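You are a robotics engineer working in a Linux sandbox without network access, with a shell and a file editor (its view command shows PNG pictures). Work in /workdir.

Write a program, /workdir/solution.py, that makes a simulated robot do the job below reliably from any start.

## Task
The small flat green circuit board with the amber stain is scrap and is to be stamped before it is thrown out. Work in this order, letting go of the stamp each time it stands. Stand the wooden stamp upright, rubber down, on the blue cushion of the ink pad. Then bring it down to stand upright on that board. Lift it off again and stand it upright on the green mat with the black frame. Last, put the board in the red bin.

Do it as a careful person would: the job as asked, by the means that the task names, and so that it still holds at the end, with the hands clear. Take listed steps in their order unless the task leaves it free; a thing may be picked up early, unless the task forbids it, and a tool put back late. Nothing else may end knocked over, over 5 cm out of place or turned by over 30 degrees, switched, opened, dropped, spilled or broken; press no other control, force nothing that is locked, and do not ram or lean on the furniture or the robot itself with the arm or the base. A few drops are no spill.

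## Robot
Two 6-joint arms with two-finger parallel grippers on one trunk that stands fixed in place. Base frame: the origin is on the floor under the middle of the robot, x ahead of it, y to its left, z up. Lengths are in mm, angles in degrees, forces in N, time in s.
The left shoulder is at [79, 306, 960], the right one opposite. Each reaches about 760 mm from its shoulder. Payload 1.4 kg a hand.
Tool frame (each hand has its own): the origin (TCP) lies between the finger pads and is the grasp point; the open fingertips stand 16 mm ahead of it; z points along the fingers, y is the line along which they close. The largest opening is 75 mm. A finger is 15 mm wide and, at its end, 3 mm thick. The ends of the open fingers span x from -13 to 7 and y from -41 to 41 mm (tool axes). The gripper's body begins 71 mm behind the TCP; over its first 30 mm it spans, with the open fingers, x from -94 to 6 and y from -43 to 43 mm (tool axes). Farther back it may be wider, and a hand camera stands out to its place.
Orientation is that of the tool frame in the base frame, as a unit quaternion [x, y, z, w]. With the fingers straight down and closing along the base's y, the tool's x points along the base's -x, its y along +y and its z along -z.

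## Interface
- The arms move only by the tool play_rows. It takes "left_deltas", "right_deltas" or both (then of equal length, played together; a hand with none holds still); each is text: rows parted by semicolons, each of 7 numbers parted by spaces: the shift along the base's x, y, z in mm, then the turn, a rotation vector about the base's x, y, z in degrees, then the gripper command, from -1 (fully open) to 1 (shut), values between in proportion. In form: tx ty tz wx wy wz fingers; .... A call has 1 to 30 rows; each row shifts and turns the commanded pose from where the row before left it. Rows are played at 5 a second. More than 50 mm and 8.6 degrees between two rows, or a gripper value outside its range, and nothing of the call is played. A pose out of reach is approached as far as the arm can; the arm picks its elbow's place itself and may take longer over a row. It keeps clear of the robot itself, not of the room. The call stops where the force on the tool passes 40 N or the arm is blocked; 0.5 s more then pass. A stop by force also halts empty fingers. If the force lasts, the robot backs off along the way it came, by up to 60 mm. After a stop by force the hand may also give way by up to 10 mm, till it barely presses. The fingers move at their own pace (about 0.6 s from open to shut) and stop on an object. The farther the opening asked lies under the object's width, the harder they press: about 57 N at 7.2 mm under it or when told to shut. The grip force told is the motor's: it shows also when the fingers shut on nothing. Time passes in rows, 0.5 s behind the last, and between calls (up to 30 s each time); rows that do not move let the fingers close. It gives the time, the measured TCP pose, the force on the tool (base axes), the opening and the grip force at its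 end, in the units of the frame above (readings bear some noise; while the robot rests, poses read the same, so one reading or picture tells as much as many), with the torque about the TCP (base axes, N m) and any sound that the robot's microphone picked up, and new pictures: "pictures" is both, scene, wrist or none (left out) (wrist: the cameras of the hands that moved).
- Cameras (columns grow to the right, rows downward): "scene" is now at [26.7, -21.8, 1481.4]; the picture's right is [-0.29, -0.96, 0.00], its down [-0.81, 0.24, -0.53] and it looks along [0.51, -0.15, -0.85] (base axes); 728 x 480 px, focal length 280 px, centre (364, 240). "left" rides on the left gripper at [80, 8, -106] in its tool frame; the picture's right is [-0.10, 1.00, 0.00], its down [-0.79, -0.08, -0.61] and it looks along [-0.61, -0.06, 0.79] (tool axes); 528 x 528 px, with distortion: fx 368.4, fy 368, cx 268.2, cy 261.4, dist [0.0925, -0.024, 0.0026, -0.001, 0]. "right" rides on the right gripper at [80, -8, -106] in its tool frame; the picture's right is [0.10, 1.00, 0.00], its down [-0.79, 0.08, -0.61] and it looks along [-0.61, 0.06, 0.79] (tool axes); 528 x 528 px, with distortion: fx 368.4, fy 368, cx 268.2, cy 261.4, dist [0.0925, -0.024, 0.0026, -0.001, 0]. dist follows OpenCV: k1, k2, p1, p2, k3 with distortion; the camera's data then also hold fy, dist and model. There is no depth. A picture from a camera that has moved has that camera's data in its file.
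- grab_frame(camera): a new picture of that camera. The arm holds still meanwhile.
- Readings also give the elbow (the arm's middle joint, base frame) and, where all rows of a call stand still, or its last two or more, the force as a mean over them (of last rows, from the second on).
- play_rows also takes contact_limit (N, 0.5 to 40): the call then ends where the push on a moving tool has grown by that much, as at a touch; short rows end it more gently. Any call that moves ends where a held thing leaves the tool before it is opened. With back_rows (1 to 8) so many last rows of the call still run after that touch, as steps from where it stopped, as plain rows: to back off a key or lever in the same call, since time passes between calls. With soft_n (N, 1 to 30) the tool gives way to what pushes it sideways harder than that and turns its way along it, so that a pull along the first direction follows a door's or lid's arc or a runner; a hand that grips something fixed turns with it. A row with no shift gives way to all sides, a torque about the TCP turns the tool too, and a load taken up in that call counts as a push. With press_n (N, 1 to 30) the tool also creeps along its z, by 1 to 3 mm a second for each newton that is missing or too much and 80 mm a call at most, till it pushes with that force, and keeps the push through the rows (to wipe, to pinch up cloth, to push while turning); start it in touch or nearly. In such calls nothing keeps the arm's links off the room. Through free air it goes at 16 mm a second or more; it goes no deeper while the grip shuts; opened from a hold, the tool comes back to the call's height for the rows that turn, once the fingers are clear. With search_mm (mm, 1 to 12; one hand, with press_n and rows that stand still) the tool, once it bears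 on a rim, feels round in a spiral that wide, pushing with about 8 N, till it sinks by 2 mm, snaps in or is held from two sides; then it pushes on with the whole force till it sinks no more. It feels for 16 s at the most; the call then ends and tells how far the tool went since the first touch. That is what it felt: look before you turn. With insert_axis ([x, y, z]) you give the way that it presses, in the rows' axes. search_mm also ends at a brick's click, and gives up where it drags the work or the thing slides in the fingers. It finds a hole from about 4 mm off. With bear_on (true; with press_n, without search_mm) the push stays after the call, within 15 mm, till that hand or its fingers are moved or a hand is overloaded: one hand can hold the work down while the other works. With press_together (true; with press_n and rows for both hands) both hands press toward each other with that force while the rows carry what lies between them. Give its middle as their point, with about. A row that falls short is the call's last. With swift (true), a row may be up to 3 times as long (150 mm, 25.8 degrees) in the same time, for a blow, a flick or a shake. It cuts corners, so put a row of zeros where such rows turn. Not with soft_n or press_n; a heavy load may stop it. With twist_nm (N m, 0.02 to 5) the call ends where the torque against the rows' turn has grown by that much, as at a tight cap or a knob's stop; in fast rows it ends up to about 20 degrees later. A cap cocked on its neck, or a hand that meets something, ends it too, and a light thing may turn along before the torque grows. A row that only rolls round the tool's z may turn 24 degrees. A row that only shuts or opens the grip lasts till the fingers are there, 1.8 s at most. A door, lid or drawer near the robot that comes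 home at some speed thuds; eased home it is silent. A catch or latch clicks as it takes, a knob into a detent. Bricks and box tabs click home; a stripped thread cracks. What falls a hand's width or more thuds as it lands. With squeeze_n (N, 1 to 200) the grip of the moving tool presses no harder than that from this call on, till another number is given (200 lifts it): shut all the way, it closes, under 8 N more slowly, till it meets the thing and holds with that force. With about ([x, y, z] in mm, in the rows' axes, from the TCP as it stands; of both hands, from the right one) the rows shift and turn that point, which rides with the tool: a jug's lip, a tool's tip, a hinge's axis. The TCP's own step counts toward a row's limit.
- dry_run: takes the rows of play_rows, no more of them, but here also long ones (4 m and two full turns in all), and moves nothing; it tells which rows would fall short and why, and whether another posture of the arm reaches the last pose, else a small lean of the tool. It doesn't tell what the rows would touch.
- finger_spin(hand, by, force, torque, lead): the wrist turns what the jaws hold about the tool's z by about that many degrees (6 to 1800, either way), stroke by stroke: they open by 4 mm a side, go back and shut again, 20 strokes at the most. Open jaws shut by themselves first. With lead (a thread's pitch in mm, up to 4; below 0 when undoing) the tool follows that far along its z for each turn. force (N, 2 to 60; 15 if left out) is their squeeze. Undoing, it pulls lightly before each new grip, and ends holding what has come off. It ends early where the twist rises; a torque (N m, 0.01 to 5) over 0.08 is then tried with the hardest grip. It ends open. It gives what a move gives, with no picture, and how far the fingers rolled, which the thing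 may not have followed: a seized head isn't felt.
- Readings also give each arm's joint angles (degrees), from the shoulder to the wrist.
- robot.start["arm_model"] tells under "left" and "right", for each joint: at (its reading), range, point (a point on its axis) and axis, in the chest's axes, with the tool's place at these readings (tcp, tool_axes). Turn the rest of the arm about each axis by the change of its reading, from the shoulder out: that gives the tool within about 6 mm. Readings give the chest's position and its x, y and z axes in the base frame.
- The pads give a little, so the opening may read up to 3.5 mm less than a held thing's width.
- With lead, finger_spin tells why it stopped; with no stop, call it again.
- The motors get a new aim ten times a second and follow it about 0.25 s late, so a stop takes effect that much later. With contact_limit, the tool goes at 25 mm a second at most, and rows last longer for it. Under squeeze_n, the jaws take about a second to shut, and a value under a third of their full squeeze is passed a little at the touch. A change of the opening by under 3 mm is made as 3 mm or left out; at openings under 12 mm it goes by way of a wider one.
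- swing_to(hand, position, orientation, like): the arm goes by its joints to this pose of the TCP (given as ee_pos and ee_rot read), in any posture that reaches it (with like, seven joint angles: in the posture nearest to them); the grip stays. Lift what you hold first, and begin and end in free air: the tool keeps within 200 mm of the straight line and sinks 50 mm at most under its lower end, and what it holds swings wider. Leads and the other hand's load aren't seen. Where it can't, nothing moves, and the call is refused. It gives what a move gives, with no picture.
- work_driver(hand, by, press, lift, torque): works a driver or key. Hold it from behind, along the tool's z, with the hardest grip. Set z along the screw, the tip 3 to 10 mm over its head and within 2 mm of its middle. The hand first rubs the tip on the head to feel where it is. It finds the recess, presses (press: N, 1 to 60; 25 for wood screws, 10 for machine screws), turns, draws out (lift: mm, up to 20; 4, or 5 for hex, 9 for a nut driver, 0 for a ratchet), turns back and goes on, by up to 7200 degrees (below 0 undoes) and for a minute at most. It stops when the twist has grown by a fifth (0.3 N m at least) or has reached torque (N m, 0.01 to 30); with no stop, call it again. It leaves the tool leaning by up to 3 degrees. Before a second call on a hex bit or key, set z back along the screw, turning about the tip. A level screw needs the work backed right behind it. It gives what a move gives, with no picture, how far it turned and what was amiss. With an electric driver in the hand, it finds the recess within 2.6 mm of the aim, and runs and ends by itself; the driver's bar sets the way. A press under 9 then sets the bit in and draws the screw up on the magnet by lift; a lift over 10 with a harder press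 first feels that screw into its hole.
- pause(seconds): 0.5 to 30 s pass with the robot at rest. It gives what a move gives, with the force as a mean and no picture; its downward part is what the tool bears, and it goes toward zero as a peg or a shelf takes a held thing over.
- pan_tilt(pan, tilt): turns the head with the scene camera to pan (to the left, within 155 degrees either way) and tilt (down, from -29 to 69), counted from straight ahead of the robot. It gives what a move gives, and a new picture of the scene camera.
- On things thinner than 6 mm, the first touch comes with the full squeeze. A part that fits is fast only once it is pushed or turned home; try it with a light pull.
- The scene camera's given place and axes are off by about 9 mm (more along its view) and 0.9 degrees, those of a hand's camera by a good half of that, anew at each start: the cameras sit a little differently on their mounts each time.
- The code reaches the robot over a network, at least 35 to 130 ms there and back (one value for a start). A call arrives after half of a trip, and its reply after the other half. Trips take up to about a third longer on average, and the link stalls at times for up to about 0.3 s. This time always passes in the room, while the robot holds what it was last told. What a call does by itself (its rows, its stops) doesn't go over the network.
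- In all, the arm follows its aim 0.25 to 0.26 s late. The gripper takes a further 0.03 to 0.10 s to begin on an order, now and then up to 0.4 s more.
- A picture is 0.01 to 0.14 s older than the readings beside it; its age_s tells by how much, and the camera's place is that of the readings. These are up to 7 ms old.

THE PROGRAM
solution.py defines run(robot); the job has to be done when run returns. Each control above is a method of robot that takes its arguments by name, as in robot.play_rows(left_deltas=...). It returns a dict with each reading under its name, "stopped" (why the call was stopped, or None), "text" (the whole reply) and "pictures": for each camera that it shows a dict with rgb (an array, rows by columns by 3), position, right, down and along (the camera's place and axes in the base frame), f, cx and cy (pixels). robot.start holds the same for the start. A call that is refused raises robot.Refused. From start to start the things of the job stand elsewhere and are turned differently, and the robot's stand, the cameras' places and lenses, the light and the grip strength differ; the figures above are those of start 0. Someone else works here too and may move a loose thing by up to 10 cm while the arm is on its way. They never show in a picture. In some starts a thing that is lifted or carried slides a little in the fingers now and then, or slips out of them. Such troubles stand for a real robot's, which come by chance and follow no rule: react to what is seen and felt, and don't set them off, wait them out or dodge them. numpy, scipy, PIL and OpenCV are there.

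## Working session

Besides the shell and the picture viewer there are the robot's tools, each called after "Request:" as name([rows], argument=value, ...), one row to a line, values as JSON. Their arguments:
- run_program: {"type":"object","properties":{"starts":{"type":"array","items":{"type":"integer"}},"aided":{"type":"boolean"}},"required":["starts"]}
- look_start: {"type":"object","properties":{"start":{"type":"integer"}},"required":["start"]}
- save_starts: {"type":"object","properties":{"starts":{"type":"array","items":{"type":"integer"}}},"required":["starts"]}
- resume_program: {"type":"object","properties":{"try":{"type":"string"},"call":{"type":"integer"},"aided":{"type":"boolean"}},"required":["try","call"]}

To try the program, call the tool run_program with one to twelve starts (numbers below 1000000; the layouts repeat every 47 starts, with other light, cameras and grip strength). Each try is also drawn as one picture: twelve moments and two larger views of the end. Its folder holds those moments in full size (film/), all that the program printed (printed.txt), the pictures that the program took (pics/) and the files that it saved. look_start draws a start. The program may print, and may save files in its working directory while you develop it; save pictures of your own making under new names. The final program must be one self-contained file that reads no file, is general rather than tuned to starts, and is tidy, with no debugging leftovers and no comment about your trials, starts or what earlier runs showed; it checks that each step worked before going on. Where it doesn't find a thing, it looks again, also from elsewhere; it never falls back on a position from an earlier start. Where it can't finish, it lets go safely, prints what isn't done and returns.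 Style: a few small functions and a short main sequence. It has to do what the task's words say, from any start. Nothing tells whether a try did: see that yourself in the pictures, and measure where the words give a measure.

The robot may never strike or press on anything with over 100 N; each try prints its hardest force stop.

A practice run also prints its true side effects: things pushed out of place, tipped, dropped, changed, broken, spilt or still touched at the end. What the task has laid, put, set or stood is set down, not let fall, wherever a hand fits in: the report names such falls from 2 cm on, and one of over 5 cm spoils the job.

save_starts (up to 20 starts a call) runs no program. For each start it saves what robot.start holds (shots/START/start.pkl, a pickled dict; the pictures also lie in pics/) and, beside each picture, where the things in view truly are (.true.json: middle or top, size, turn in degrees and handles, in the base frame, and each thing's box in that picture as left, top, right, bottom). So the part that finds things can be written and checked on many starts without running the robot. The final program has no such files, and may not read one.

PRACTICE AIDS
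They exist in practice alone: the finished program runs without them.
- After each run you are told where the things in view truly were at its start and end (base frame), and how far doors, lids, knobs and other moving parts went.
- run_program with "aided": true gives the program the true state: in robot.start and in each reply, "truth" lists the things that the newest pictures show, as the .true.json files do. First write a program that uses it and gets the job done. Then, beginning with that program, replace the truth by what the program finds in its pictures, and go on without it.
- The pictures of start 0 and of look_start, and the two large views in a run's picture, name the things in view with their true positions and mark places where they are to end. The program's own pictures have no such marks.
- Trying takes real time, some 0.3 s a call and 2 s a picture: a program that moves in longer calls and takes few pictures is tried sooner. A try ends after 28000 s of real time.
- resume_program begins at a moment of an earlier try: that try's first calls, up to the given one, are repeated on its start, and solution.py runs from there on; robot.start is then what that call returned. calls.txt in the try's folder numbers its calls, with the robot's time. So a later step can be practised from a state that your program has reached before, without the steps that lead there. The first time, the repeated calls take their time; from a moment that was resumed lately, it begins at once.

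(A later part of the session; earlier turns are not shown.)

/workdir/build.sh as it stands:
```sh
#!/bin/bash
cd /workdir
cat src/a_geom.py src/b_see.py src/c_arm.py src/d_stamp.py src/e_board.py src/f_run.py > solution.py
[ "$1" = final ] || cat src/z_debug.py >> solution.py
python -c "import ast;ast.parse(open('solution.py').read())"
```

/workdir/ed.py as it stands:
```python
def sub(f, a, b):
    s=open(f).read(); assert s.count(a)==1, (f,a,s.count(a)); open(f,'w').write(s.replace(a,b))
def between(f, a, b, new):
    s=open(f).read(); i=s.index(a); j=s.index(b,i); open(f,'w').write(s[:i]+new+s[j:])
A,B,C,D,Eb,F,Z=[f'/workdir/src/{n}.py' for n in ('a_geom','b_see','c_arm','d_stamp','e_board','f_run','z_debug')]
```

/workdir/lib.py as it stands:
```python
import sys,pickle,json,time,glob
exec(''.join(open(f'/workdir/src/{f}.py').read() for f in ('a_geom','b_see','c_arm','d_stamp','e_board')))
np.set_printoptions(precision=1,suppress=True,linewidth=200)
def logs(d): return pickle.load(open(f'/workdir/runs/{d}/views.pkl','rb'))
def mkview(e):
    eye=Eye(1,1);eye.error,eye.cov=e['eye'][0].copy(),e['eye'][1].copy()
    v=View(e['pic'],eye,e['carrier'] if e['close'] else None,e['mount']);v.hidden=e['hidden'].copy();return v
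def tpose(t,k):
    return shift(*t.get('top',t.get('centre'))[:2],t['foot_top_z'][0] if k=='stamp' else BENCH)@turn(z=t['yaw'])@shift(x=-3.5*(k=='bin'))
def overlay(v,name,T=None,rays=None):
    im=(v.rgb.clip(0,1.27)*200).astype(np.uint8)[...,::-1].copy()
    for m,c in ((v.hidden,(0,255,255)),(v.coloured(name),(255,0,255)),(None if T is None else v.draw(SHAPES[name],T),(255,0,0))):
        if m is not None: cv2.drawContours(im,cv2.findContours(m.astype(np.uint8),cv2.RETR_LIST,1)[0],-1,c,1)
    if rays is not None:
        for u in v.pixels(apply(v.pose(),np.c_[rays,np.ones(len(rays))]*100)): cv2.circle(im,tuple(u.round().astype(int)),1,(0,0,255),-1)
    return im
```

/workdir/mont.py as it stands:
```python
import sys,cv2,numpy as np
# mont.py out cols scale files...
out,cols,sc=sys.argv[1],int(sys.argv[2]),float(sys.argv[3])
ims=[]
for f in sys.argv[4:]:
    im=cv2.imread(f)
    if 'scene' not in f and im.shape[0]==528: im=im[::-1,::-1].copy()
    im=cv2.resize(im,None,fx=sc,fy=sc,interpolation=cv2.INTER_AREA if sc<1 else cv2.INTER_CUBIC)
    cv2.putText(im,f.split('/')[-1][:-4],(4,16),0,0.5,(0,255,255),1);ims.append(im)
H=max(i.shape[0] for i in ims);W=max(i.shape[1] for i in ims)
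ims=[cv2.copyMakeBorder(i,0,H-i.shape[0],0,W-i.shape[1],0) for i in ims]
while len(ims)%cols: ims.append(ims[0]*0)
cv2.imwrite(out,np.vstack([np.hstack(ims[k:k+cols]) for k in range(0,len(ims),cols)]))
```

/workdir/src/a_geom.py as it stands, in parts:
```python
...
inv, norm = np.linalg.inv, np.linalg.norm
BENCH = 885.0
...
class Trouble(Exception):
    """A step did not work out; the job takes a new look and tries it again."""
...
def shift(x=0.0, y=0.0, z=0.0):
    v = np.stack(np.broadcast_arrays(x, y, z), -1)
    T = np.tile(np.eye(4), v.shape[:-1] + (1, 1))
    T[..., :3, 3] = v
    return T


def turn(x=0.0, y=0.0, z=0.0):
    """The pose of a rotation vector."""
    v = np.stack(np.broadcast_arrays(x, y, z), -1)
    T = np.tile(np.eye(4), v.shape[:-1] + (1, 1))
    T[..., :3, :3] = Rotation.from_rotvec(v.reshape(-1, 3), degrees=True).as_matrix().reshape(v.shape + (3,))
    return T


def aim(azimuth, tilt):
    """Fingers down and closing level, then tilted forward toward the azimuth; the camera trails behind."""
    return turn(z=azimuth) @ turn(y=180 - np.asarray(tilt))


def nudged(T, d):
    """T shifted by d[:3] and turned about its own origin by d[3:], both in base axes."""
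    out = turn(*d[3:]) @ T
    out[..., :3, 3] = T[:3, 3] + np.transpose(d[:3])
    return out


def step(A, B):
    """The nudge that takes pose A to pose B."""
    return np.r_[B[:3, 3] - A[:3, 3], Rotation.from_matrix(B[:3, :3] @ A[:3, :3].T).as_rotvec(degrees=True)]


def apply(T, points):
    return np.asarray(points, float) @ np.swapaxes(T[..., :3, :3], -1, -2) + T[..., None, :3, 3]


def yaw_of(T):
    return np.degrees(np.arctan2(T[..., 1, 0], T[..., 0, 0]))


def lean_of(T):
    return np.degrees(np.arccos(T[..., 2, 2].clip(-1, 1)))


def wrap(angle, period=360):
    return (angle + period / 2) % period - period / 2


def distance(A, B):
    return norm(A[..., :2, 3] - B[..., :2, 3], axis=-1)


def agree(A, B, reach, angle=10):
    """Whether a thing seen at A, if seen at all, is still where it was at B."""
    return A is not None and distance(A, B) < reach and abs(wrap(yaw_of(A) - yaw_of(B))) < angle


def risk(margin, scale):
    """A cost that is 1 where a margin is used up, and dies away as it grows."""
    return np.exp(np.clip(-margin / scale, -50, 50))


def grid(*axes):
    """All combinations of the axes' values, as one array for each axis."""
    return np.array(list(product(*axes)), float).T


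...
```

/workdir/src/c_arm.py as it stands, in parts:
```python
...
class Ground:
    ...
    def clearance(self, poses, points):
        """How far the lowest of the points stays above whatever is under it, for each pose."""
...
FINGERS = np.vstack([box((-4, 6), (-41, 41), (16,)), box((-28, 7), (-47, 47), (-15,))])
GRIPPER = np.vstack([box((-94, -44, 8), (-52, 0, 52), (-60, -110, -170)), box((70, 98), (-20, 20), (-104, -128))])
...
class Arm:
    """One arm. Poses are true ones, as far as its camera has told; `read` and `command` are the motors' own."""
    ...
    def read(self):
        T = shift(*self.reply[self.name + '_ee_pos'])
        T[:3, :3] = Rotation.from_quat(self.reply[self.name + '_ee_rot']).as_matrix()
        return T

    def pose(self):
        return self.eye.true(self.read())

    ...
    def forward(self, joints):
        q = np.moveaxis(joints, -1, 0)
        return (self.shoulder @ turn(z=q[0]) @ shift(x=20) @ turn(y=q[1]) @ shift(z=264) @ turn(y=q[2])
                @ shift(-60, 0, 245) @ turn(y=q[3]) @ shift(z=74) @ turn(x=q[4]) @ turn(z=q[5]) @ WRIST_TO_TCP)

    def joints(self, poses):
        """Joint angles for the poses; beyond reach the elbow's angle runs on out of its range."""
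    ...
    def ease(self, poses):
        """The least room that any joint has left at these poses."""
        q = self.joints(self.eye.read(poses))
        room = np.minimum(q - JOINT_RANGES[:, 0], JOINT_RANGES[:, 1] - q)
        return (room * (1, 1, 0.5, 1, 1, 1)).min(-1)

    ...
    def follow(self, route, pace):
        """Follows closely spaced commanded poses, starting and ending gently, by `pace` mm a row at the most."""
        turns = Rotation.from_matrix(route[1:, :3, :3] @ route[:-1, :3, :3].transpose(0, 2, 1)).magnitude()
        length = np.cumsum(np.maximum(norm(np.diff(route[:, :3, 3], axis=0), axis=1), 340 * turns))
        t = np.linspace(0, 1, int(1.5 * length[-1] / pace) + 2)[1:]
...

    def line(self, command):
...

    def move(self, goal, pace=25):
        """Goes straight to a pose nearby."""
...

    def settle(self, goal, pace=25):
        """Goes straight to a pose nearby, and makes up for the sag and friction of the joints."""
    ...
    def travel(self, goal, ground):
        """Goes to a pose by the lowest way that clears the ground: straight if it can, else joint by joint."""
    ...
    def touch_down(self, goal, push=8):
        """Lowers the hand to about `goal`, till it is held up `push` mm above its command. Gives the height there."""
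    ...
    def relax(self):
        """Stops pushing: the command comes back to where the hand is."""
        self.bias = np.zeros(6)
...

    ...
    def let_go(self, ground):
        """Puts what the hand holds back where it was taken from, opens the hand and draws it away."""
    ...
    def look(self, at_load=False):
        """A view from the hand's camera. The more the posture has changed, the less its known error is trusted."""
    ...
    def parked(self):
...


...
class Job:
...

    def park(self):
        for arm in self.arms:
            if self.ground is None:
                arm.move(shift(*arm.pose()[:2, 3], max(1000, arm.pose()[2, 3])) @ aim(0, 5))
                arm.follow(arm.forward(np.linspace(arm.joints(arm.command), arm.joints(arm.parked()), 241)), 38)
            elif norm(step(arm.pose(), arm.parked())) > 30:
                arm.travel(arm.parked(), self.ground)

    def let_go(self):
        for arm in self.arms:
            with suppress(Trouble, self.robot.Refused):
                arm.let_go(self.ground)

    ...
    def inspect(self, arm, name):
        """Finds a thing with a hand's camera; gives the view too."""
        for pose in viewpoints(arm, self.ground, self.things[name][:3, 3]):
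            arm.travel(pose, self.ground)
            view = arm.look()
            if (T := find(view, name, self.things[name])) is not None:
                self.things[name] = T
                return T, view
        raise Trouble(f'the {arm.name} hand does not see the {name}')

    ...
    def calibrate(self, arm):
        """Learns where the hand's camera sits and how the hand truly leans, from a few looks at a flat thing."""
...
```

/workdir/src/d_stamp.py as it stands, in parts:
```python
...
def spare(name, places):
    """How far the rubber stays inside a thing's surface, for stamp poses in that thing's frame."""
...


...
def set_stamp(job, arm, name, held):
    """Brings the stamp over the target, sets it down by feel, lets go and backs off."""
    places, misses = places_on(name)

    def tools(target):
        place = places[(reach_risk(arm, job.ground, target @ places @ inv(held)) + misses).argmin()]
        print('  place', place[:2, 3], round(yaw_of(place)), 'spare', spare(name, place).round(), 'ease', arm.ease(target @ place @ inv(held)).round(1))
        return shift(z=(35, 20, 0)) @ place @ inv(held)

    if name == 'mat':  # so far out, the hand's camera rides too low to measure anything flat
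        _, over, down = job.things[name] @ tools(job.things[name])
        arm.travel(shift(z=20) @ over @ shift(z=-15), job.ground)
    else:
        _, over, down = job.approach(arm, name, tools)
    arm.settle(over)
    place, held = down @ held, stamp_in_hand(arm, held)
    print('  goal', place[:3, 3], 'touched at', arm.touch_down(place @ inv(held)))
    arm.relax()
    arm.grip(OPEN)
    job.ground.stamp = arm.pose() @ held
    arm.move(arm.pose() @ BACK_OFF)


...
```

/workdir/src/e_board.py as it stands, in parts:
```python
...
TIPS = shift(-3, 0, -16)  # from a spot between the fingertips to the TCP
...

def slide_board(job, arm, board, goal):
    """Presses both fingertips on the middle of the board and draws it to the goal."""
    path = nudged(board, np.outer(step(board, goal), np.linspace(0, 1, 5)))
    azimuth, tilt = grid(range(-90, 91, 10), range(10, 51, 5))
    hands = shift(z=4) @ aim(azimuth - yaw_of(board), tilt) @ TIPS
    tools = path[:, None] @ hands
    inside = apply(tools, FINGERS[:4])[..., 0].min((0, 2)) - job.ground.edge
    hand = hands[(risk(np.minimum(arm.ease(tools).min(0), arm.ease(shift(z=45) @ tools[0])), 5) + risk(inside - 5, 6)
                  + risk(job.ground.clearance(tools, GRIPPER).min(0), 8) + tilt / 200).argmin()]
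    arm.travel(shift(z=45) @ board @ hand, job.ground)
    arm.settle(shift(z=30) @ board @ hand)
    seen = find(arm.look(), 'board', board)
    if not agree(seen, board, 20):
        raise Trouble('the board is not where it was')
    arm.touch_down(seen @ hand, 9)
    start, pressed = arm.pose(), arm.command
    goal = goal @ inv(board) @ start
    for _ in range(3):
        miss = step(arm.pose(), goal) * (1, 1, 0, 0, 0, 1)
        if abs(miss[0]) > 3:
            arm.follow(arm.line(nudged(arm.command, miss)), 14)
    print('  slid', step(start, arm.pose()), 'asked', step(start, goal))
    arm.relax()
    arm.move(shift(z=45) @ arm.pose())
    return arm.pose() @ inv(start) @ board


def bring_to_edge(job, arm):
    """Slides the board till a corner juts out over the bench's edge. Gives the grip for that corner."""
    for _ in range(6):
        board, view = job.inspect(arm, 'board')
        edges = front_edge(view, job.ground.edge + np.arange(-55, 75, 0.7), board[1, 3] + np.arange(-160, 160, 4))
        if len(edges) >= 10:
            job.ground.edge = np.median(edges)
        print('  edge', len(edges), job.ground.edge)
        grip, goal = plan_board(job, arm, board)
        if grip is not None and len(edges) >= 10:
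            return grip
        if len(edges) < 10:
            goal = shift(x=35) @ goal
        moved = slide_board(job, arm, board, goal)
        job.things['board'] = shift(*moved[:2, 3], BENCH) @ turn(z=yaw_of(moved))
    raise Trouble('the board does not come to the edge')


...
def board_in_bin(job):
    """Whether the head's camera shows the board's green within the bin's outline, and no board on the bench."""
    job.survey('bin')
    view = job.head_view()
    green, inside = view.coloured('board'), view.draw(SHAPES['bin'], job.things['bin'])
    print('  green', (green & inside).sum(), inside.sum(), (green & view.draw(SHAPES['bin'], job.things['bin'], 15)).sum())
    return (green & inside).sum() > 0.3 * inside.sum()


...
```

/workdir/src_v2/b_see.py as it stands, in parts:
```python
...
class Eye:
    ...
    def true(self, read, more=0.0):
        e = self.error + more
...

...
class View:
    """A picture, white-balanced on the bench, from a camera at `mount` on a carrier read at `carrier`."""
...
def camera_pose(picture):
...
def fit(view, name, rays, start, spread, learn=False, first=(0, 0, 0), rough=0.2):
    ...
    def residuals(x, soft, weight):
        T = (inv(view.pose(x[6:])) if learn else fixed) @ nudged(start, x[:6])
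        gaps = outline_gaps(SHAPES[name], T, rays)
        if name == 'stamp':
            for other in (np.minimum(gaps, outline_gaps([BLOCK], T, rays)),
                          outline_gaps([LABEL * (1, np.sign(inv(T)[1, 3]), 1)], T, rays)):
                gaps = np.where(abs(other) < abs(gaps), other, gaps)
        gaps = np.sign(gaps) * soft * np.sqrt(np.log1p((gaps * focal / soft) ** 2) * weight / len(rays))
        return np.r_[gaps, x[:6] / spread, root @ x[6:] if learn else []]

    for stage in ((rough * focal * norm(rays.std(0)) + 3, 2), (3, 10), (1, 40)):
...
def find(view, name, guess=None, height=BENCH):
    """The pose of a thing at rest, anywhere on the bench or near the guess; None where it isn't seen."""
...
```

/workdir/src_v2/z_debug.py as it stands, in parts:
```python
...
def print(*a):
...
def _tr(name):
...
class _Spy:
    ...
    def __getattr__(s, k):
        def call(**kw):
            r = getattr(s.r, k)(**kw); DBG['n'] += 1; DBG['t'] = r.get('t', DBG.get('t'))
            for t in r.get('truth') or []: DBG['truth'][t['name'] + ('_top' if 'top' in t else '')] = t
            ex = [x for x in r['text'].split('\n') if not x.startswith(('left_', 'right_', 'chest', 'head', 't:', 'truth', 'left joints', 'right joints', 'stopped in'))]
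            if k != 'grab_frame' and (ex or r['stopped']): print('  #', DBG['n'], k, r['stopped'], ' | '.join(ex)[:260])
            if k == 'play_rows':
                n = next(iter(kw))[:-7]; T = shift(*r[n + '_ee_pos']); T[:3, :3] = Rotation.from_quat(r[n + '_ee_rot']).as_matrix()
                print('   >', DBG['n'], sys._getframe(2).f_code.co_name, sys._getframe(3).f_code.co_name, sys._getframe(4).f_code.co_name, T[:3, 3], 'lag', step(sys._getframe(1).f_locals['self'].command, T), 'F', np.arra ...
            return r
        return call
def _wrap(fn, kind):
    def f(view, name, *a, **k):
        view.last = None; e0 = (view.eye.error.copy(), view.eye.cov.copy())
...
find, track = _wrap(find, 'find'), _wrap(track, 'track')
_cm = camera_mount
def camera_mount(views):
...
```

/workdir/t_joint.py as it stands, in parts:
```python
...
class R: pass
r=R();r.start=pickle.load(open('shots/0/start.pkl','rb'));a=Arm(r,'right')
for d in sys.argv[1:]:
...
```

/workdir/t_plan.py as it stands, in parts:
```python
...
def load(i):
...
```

View /workdir/runs/017_start45/film.png

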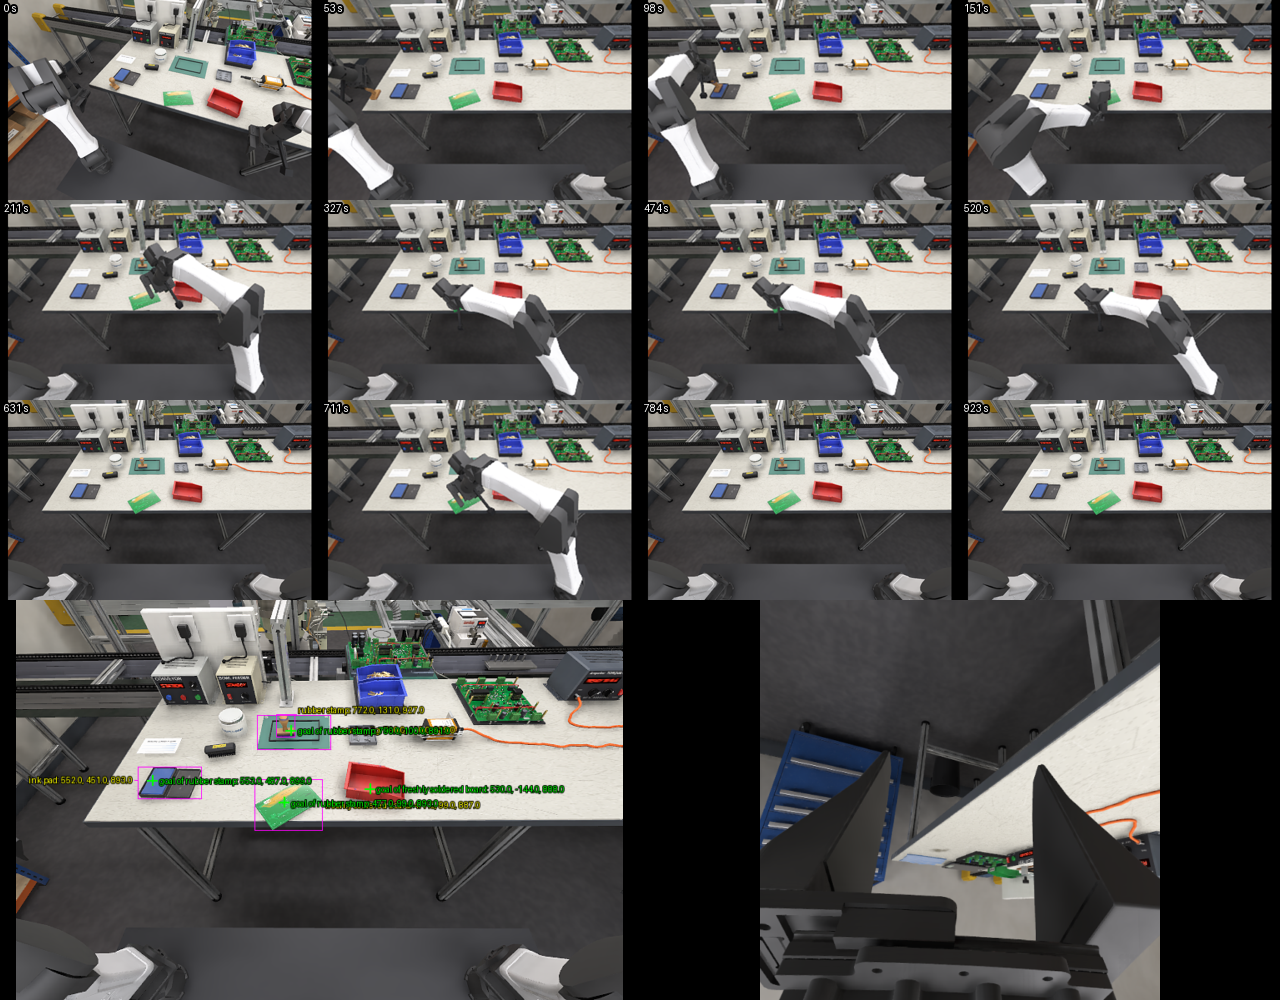

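```bash
cd /workdir; awk '/  112 find/{f=1} f{print} /  122 find/{exit}' runs/017_start45/log.txt | cut -c1-170; echo; awk '/ 82 track/{f=1} f{print} /stands mat/{exit}' runs/017_start45/log.txt | cut -c1-170; echo;  awk '/place \[-32/{f=1} f{print} /stands mat/{exit}' runs/017_start46/log.txt | cut -c1-170; ls runs/017_start45/dbg | sed -n 30,50p
```

```text
  112 find board hand ov 0.96 [486.5 118.3 885.1] yaw 122 lean 0.0 err [-7.5 19.3] 9 true z 885.0 tilt 0 [ -5.2   4.2  -6.7 -16.8]
   > 113 follow move touch_down [474.7 118.9 928.8] lag [-0.9  2.7  5.9  0.6 -0.4  0.5] F [0.6 0.9 1.8] w 74.9
   > 114 follow move touch_down [474.8 119.2 923.3] lag [-0.8  3.   8.4  0.6 -0.4  0.4] F [-0.4  0.2  1.7] w 74.9
   > 115 follow move touch_down [476.4 120.5 921.9] lag [ 0.8  4.3 11.   1.1 -0.9  0.4] F [-1.1  1.   2.5] w 74.9
   > 116 follow move touch_down [478.9 121.3 922.2] lag [ 3.3  5.1 15.3  1.7 -1.6  0.1] F [0.4 2.5 3.3] w 74.9
   > 117 follow slide_board bring_to_edge [440.2 119.5 921. ] lag [ 8.3  3.3 14.1  1.1 -2.6 -0.4] F [3.9 4.8 3.6] w 74.9
   > 118 follow slide_board bring_to_edge [435.6 120.8 921. ] lag [ 8.7  2.7 14.1  1.3 -2.5 -0.8] F [3.2 4.8 3.1] w 74.9
  slid [-43.3  -0.5  -1.2  -0.3  -0.9  -0.3] asked [-43.7   0.   -0.1  -0.    0.    0. ]
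   > 119 follow relax slide_board [437.  120.5 921.8] lag [ 1.4 -0.3  0.8  0.  -0.4 -0.3] F [-0.6 -0.7  0.2] w 74.9
   > 120 follow move slide_board [437.6 118.2 954.5] lag [  0.6  -2.3 -12.3  -1.1   0.7   0.1] F [ 0.5 -0.1 -2.6] w 74.9
   > 121 follow travel inspect [ 383.8   56.4 1014. ] lag [ 0.2  0.6 -5.9 -0.5  0.3 -0. ] F [-1.4 -0.1 -1.9] w 74.9
  122 find board hand ov 0.98 [480.8 133.2 885. ] yaw 124 lean 0.0 err [-11.2  34.2] 9 true z 885.0 tilt 0 [ -5.6   4.3  -6.6 -11.4]

  82 track stamp hand ov 0.88 [497.   99.6 905.5] yaw 111 lean 1.7 err [ 1.3 -0.5] -3 true z 898.0 tilt 2 
  place [32.8 13. ] 0 spare 19.0 ease 12.3
   > 83 follow travel set_stamp [753.8 134.6 998.1] lag [-3.2  0.3  0.8 -0.2  0.1  0.1] F [-11.9   2.   -3. ] w 29.0
   > 84 follow move settle [767.2 131.  974.6] lag [-3.6  1.6  0.7 -0.1  0.3  0.2] F [-8.9  1.6  0.5] w 29.0
   > 85 follow move settle [769.4 129.3 974.7] lag [-4.6  1.3  1.4 -0.   0.3  0.2] F [-9.6  2.4 -0.9] w 29.0
  86 track stamp hand ov 0.87 [771.3 128.7 908.7] yaw 90 lean 0.7 err [ 2.7 -3.5] -3 true z 900.0 tilt 2 
   > 87 follow move touch_down [770.7 129.4 968.9] lag [-3.3  1.4  5.7  0.1  0.3  0.1] F [0.3 0.1 1.4] w 29.0
   > 88 follow move touch_down [771.8 129.  962.6] lag [-2.2  1.   7.4 -0.  -0.2  0.1] F [ 2.  -0.9  1.9] w 29.0
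   > 89 follow move touch_down [771.8 129.3 962.8] lag [-2.2  1.3 11.6 -0.  -0.2  0.1] F [ 5.2 -2.   4.6] w 29.0
   > 90 follow move touch_down [772.1 128.9 963. ] lag [-1.9  0.9 15.8 -0.1 -0.6  0.1] F [ 2.2 -1.5  5.2] w 29.0
  goal [773.2 128.5 887.8] touched at 9.163678367389366
   > 91 follow relax set_stamp [771.8 129.4 964.6] lag [-0.3  0.5  1.6 -0.  -0.2 -0. ] F [ 6.9 -2.4  0.9] w 29.0
   > 92 grip set_stamp stand_stamp [771.7 129.2 964.9] lag [-0.4  0.3  1.9 -0.1 -0.3 -0.1] F [ 2.2 -0.7  0.8] w 74.9
   > 93 follow move set_stamp [697.1 155.2 971.5] lag [-0.7 -0.1 -9.4  0.2  0.9  0.3] F [ 6.4 -1.8 -1.2] w 74.9
   > 94 follow travel park [ 189.2  530.  1077.8] lag [-0.8  0.  -2.   0.2  0.   0.1] F [ 0.3 -2.5 -3.1] w 74.9
  95 find stamp head ov 0.74 [779.6 118.4 883.5] yaw 95 lean 1.4 err [  6.7 -12.4] 2 true z 888.0 tilt 0 
  95 track stamp head ov 0.73 [776.4 117.9 886.2] yaw 94 lean 2.1 err [  3.  -12.9] 1 true z 888.0 tilt 0 
  stands mat spare 16.3

  place [-32.8  13. ] 0 spare 19.0 ease 11.0
   > 95 follow travel set_stamp [ 709.6  -85.1 1008.1] lag [-1.8 -2.5 -4.  -0.4  0.6  0.2] F [-14.2  -5.3  -4.5] w 28.7
   > 96 follow move settle [722.6 -81.2 985.9] lag [-1.3 -2.7  1.  -0.4  0.2  0.1] F [-13.1  -3.5  -3.5] w 28.7
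   > 97 follow move settle [724.2 -78.3 982.6] lag [-0.8 -2.2 -1.4 -0.6  0.3  0.3] F [6.3 1.2 1.4] w 28.7
   > 98 follow move settle [724.2 -78.3 980.6] lag [-0.6 -2.  -5.5 -0.8  0.5  0.1] F [-3.7 -2.5 -1. ] w 28.7
   > 99 follow move settle [723.2 -78.3 985.8] lag [-1.3 -1.8 -4.2 -0.5  0.8 -0.2] F [-6.6 -2.3 -3.4] w 28.7
  100 track stamp hand ov 0.74 [722.2 -78.2 908.5] yaw 89 lean 0.7 err [4.7 9.6] 0 true z 892.0 tilt 5 
   > 101 follow move touch_down [725.5 -77.5 980.9] lag [ 2.2 -0.7  0.6 -0.1 -0.5 -0.3] F [10.9  3.1  2.9] w 28.7
   > 102 follow move touch_down [725.8 -76.9 980.2] lag [ 2.5 -0.1  7.9  0.3 -1.4 -0.2] F [8.7 2.5 2.4] w 28.7
   > 103 follow move touch_down [727.  -76.7 980.2] lag [ 3.7  0.1 11.9  0.4 -1.7 -0.4] F [7.9 2.4 3.6] w 28.7
  goal [722.2 -78.9 887.9] touched at 14.99918048234133
   > 104 follow relax set_stamp [725.7 -77.9 980.6] lag [-1.3 -1.2  0.4 -0.1  0.4 -0. ] F [-14.1  -3.9  -2.6] w 28.7
   > 105 grip set_stamp stand_stamp [726.4 -76.9 981.9] lag [-0.6 -0.2  1.7 -0.1 -0.   0.1] F [-3.9 -1.2 -0.6] w 74.8
   > 106 follow move set_stamp [ 659.2  -97.9 1014.3] lag [ 1.2  1.5 -2.6 -0.2  0.5 -0.1] F [7.9 3.2 1.3] w 74.8
   > 107 follow travel park [ 189.2 -529.8 1099.3] lag [-0.8  0.2  0.1 -0.1  0.   0. ] F [ 1.6  2.6 -3.2] w 74.8
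  108 find stamp head ov 0.67 [713.1 -76.5 883.5] yaw 89 lean 0.5 err [-13.3   6.5] -0 true z 888.0 tilt 0 
  108 track stamp head ov 0.67 [710.  -76.2 886.2] yaw 89 lean 0.9 err [-16.6   6.9] -0 true z 888.0 tilt 0 
  stands mat spare 18.0
044_stamp29.jpg
049_stamp30.jpg
051_stamp31.jpg
054_stamp32.jpg
056_board33.jpg
058_board34.jpg
061_stamp35.jpg
071_bin40_scene.jpg
071_board38_scene.jpg
071_cushion37_scene.jpg
071_mat39_scene.jpg
071_stamp36_scene.jpg
071_stamp41_scene.jpg
072_bin46_scene.jpg
072_board44_scene.jpg
072_cushion43_scene.jpg
072_mat45_scene.jpg
072_stamp42_scene.jpg
072_stamp47_scene.jpg
074_stamp48.jpg
076_stamp49.jpg
```

```bash
cd /workdir; python mont.py v/a.png 3 0.8 runs/017_start45/dbg/104_board* runs/017_start45/dbg/108_board* runs/017_start45/dbg/112_board* runs/017_start45/dbg/122_board*
```

```text
(no output)
```

View /workdir/v/a.png

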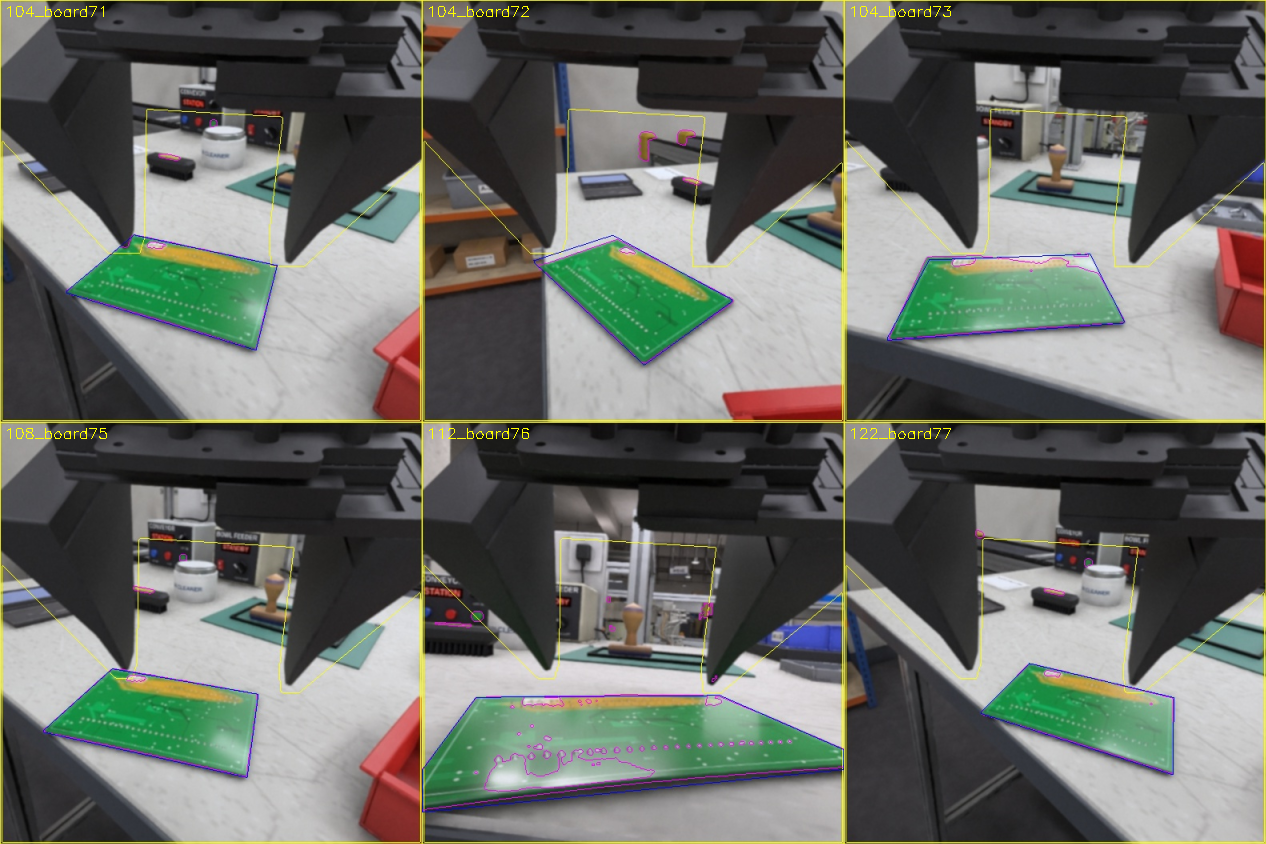

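```bash
cd /workdir; cat > t_slides.py <<'E'
from lib import *
import re,os
for d in sorted(os.listdir('runs')):
    if not any(d.startswith(p) for p in sys.argv[1:]) or not os.path.exists(f'runs/{d}/log.txt'): continue
    L=open(f'runs/{d}/log.txt').read().split('\n');V=logs(d);k=0
    for i,l in enumerate(L):
        if l.startswith('  slid'):
            n=int(L[i-1].split()[1]);a=[e for e in V if e['n']<n and e['name']=='board' and e['close']][-1];b=[e for e in V if e['n']>n and e['name']=='board' and e['close']]
            if not b or not a['truth']['board']: continue
            b=b[0];ta,tb=a['truth']['board'],b['truth']['board']
            v=mkview(a);T=v.eye.true(a['carrier'])
            print(d,'tilt',round(180-lean_of(T)),'az',round(np.degrees(np.arctan2(T[1,2],T[0,2]))),'byaw',ta['yaw'],'board',np.array(tb['centre'][:2])-ta['centre'][:2],round(wrap(tb['yaw']-ta['yaw'],180)),'hand',np.array(re.findall(r'-?[\d.]+',l.split('asked')[0]),float)[[0,1,5]], L[i-1].split('lag')[1].split(']')[0].split()[-4:-3])
            k+=1
            if k>2: break
E
python t_slides.py 01
```

```text
015_start10 tilt 15 az 20 byaw -140.0 board [-87.  -2.] -35 hand [-92.2   1.4 -40.1] ['16.8']
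015_start10 tilt 10 az 0 byaw -175.0 board [-34.   0.] 0 hand [-38.    1.6  -0. ] ['16.4']
016_start0 tilt 14 az 31 byaw 110.0 board [-67.   3.] 9 hand [-68.1   2.6  10. ] ['14.1']
016_start0 tilt 10 az 0 byaw 119.0 board [-37.   0.] -1 hand [-39.5   0.5   0.1] ['11.9']
016_start17 tilt 10 az 21 byaw -89.0 board [-90.  -1.] -30 hand [-101.3    0.9  -40.2] ['8.8']
016_start17 tilt 10 az 11 byaw -119.0 board [-31.  29.] -10 hand [-35.8  33.2  -9.9] ['19.7']
016_start3 tilt 30 az 20 byaw 73.0 board [-136.   -1.] -21 hand [-144.6   -1.1  -20.2] ['18.6']
016_start3 tilt 10 az 0 byaw 52.0 board [-47.  -2.] -1 hand [-51.    0.2  -0.2] ['13.9']
016_start30 tilt 20 az -19 byaw -165.0 board [-58. -60.] 14 hand [-67.6 -60.5  20.3] ['21.2']
017_start2 tilt 30 az -51 byaw -60.0 board [ -61. -126.] 47 hand [ -68.8 -123.2   50.3] ['14.2']
017_start2 tilt 10 az -10 byaw -13.0 board [-9. 62.] 9 hand [-11.7  61.9  10.1] ['15.']
017_start45 tilt 50 az 10 byaw 113.0 board [-2.  0.] 2 hand [-43.3  -0.5  -0.3] ['14.1']
017_start45 tilt 50 az 10 byaw 115.0 board [0. 0.] 0 hand [-41.8  -3.4  -0.3] ['11.2']
017_start45 tilt 50 az 10 byaw 115.0 board [-4.  0.] 3 hand [-42.7  -1.8  -0.4] ['10.2']
017_start46 tilt 30 az 10 byaw 128.0 board [-136.   17.] 20 hand [-167.7    2.1   50.2] ['17.']
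017_start46 tilt 10 az -1 byaw 148.0 board [-40.  -3.] -1 hand [-45.2   0.2  -0. ] ['12.6']
017_start9 tilt 20 az 10 byaw 83.0 board [-36.  -3.] -12 hand [-36.7  -0.5 -20. ] ['18.1']
017_start9 tilt 10 az 10 byaw 71.0 board [-27.  30.] -8 hand [-31.3  31.9  -9.9] ['17.6']
017_start9 tilt 10 az 1 byaw 63.0 board [-4. 30.] -1 hand [-6.7 32.1 -0.2] ['16.4']
```

```bash
cd /workdir; cat > t_replay.py <<'E'
from lib import *
import os
src=open('/workdir/src/b_see.py').read()
class R: pass
def mkarm(name):
    r=R();r.start=pickle.load(open('shots/0/start.pkl','rb'));return Arm(r,name)
def replay(d):
    out=[];arms={1:mkarm('left'),-1:mkarm('right')};seen=set()
    for e in logs(d):
        if not e['close']: continue
        side=1 if camera_pose(e['pic'])[:3,3]@np.zeros(3)==0 and (inv(e['carrier'])@camera_pose(e['pic']))[1,3]>0 else -1
        arm=arms[side];q=arm.joints(e['carrier']);ch=norm(q-arm.last_look);arm.last_look=q
        arm.eye.cov=arm.eye.cov+np.diag((0.3+ch/40)*np.array([1,1,1,4]))**2
        if e['kind']!='find' or not e['truth'][e['name']] or e['name']=='mat' or e['T'] is None: continue
        v=View(e['pic'],arm.eye,e['carrier'],e['mount']);v.hidden=e['hidden'].copy()
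        T=find(v,e['name'],*e['args']);P=tpose(e['truth'][e['name']],e['name'])
        if T is None: continue
        out.append((*(T-P)[:2,3],wrap(yaw_of(T)-yaw_of(P),180)))
    return np.array(out)
mode=sys.argv[1]
if mode!='0':
    exec(src.replace("root @ x[6:] if learn else []]","np.r_[root @ x[6:], view.carrier[2, :3] @ (view.eye.error + x[6:])[:3] / %s] if learn else []]"%mode))
al=[]
for d in sorted(os.listdir('runs')):
    if d[:3] in ('016','017'):
        o=replay(d)[:16];al.append(o);print(d,len(o),'xy rms %.1f max %.1f yaw rms %.1f max %.1f'%(np.sqrt((o[:,:2]**2).sum(1).mean()),norm(o[:,:2],axis=1).max(),np.sqrt((o[:,2]**2).mean()),abs(o[:,2]).max()))
o=np.vstack(al);print(mode,'ALL xy rms %.1f yaw rms %.1f'%(np.sqrt((o[:,:2]**2).sum(1).mean()),np.sqrt((o[:,2]**2).mean())))
E
(python t_replay.py 0 > /tmp/r0 2>&1 &); python t_replay.py 2.5 > /tmp/r1 2>&1; sleep 5; paste /tmp/r0 /tmp/r1
```

```text
016_start0 16 xy rms 10.4 max 27.0 yaw rms 4.1 max 6.5	016_start0 16 xy rms 10.3 max 27.0 yaw rms 4.7 max 6.5
016_start17 16 xy rms 7.6 max 14.5 yaw rms 1.1 max 3.0	016_start17 16 xy rms 7.6 max 14.5 yaw rms 1.1 max 3.0
016_start2 9 xy rms 13.3 max 26.1 yaw rms 1.2 max 1.9	016_start2 9 xy rms 12.9 max 25.0 yaw rms 1.3 max 3.0
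016_start3 16 xy rms 5.2 max 8.6 yaw rms 1.3 max 2.4	016_start3 16 xy rms 5.3 max 8.6 yaw rms 1.7 max 2.5
016_start30 16 xy rms 5.0 max 10.9 yaw rms 2.6 max 4.0	016_start30 16 xy rms 4.9 max 10.6 yaw rms 3.6 max 4.8
016_start45 5 xy rms 7.1 max 9.6 yaw rms 2.7 max 3.1	016_start45 5 xy rms 6.9 max 9.0 yaw rms 2.5 max 2.8
016_start46 3 xy rms 5.7 max 6.6 yaw rms 1.8 max 1.9	016_start46 3 xy rms 5.8 max 6.6 yaw rms 1.8 max 1.9
016_start9 8 xy rms 4.6 max 6.4 yaw rms 1.1 max 2.0	016_start9 8 xy rms 4.6 max 6.3 yaw rms 0.8 max 1.3
017_start2 16 xy rms 10.3 max 20.5 yaw rms 2.0 max 4.3	017_start2 16 xy rms 9.5 max 18.6 yaw rms 1.0 max 1.8
017_start45 16 xy rms 20.3 max 35.4 yaw rms 5.2 max 8.7	017_start45 16 xy rms 16.2 max 21.2 yaw rms 1.8 max 2.7
017_start46 16 xy rms 14.2 max 23.6 yaw rms 3.5 max 6.0	017_start46 16 xy rms 11.4 max 21.6 yaw rms 2.5 max 3.3
017_start9 16 xy rms 4.4 max 7.2 yaw rms 1.0 max 1.9	017_start9 16 xy rms 4.4 max 7.2 yaw rms 0.9 max 1.3
0 ALL xy rms 10.7 yaw rms 2.8	2.5 ALL xy rms 9.4 yaw rms 2.4
```

```bash
cd /workdir; python - <<'E'
from ed import *
sub(B,"""        return np.r_[gaps, x[:6] / spread, root @ x[6:] if learn else []]
""","""        if not learn:
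            return np.r_[gaps, x / spread]
        # No picture shows the camera's twist about the vertical, so that is held near zero.
        return np.r_[gaps, x[:6] / spread, root @ x[6:], view.carrier[2, :3] @ (view.eye.error + x[6:])[:3] / 2.5]
""")
between(C,"    def park(self):","    def let_go(self):\n        for arm","""    def park(self, but=None):
        for arm in self.arms:
            if self.ground is None:
                arm.move(shift(*arm.pose()[:2, 3], max(1000, arm.pose()[2, 3])) @ aim(0, 5))
                arm.follow(arm.forward(np.linspace(arm.joints(arm.command), arm.joints(arm.parked()), 241)), 38)
            elif arm is not but and norm(step(arm.pose(), arm.parked())) > 40:
                arm.travel(arm.parked(), self.ground)

""")
sub(C,'''gives the view too."""
''','''gives the view too."""
        self.park(but=arm)
''')
sub(D,"""        _, over, down = job.things[name] @ tools(job.things[name])
        arm.travel(shift(z=20) @ over @ shift(z=-15), job.ground)""","""        _, over, down = shift(z=8) @ job.things[name] @ tools(job.things[name])
        arm.travel(shift(z=15) @ over @ shift(z=-15), job.ground)""")
sub(D,"so far out, the hand's camera rides too low to measure anything flat","so far out the arm sags, and its camera rides too low to measure anything flat")
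between(Eb,"def slide_board","def bring_to_edge",'''def plan_slide(job, board, goal):
    """The arm, and its hand's pose in the board's frame, for sliding the board with both fingertips."""
    x, y, azimuth, tilt = grid((-25, 0, 25), (-15, 0, 15), range(-90, 91, 10), range(10, 36, 5))
    hands = shift(x, y, 4) @ aim(azimuth - yaw_of(board), tilt) @ TIPS
    tools = nudged(board, np.outer(step(board, goal), np.linspace(0, 1, 5)))[:, None] @ hands
    on_board = ((80, 50) - abs(apply(hands, FINGERS[:4])[..., :2])).min((1, 2))
    on_bench = apply(tools, FINGERS[:4])[..., 0].min((0, 2)) - job.ground.edge
    cost = (risk(on_board, 4) + risk(on_bench - 5, 6) + risk(job.ground.clearance(tools, GRIPPER).min(0), 8)
            + tilt / 150 + np.hypot(x, y) / 80)
    costs = np.array([cost + risk(arm.ease(np.array([*tools, shift(z=45) @ tools[0]])).min(0), 5)
                      + 0.2 * (arm.name == 'left') for arm in job.arms])
    side, best = np.unravel_index(costs.argmin(), costs.shape)
    print('  slide plan', side, costs.min().round(2), x[best], y[best], azimuth[best], tilt[best])
    return job.arms[side], hands[best]


def slide_board(job, board, goal):
    """Presses both fingertips on the board and draws it to the goal. Gives the board's pose after that."""
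    arm, hand = plan_slide(job, board, goal)
    job.park(but=arm)
    job.calibrate(arm)
    arm.travel(shift(z=45) @ board @ hand, job.ground)
    arm.settle(shift(z=30) @ board @ hand)
    seen = find(arm.look(), 'board', board)
    if not agree(seen, board, 35):
        raise Trouble('the board is not where it was')
    if distance(seen, board) > 12:
        arm.settle(shift(z=25) @ seen @ hand)
    arm.touch_down(seen @ hand, 9)
    start = arm.pose()
    goal = shift(max(0, (seen - board)[0, 3]), (seen - board)[1, 3]) @ goal @ inv(seen) @ start
    for _ in range(3):
        miss = step(arm.pose(), goal) * (1, 1, 0, 0, 0, 1)
        if norm(miss[:2]) > 6 or abs(miss[0]) > 3:
            arm.follow(arm.line(nudged(arm.command, miss)), 14)
    print('  slid', step(start, arm.pose()), 'asked', step(start, goal))
    arm.relax()
    moved = arm.pose() @ inv(start) @ board
    arm.move(shift(z=45) @ arm.pose())
    return shift(*moved[:2, 3], BENCH) @ turn(z=yaw_of(moved))


''')
sub(Eb,"""        moved = slide_board(job, arm, board, goal)
        job.things['board'] = shift(*moved[:2, 3], BENCH) @ turn(z=yaw_of(moved))
""","""        job.things['board'] = slide_board(job, board, goal)
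""")
sub(Eb,"> 0.3 * inside.sum()","> 0.15 * inside.sum()")
sub(Z,"""'w', r[n + '_grip_width'])
""","""'w', r[n + '_grip_width'])
                f = sys._getframe(1); names = []
                while f: names.append(f.f_code.co_name); f = f.f_back
                if ('seat_board' in names and 'approach' not in names or 'scoop_board' in names) and _tr('board'): print('   *', [(_tr(k)['centre'], _tr(k)['yaw'], _tr(k)['tilt'], _tr(k)['foot_top_z']) for k in ('board', 'bin') if _tr(k)])
""")
sub(Z,"_cm = camera_mount","""def _pose(k):
    t = _tr(k); return shift(*t.get('top', t.get('centre'))[:2], BENCH) @ turn(z=t['yaw'])
_cs = check_stamp
def check_stamp(job, name):
    try: _cs(job, name)
    finally:
        if _tr(name) and _tr('stamp'): print('  TRUE', name, 'spare', spare(name, inv(_pose(name)) @ _pose('stamp')).round(), 'tilt', _tr('stamp')['tilt'])
_cm = camera_mount""")
E
./build.sh
```

```text
(no output)
```

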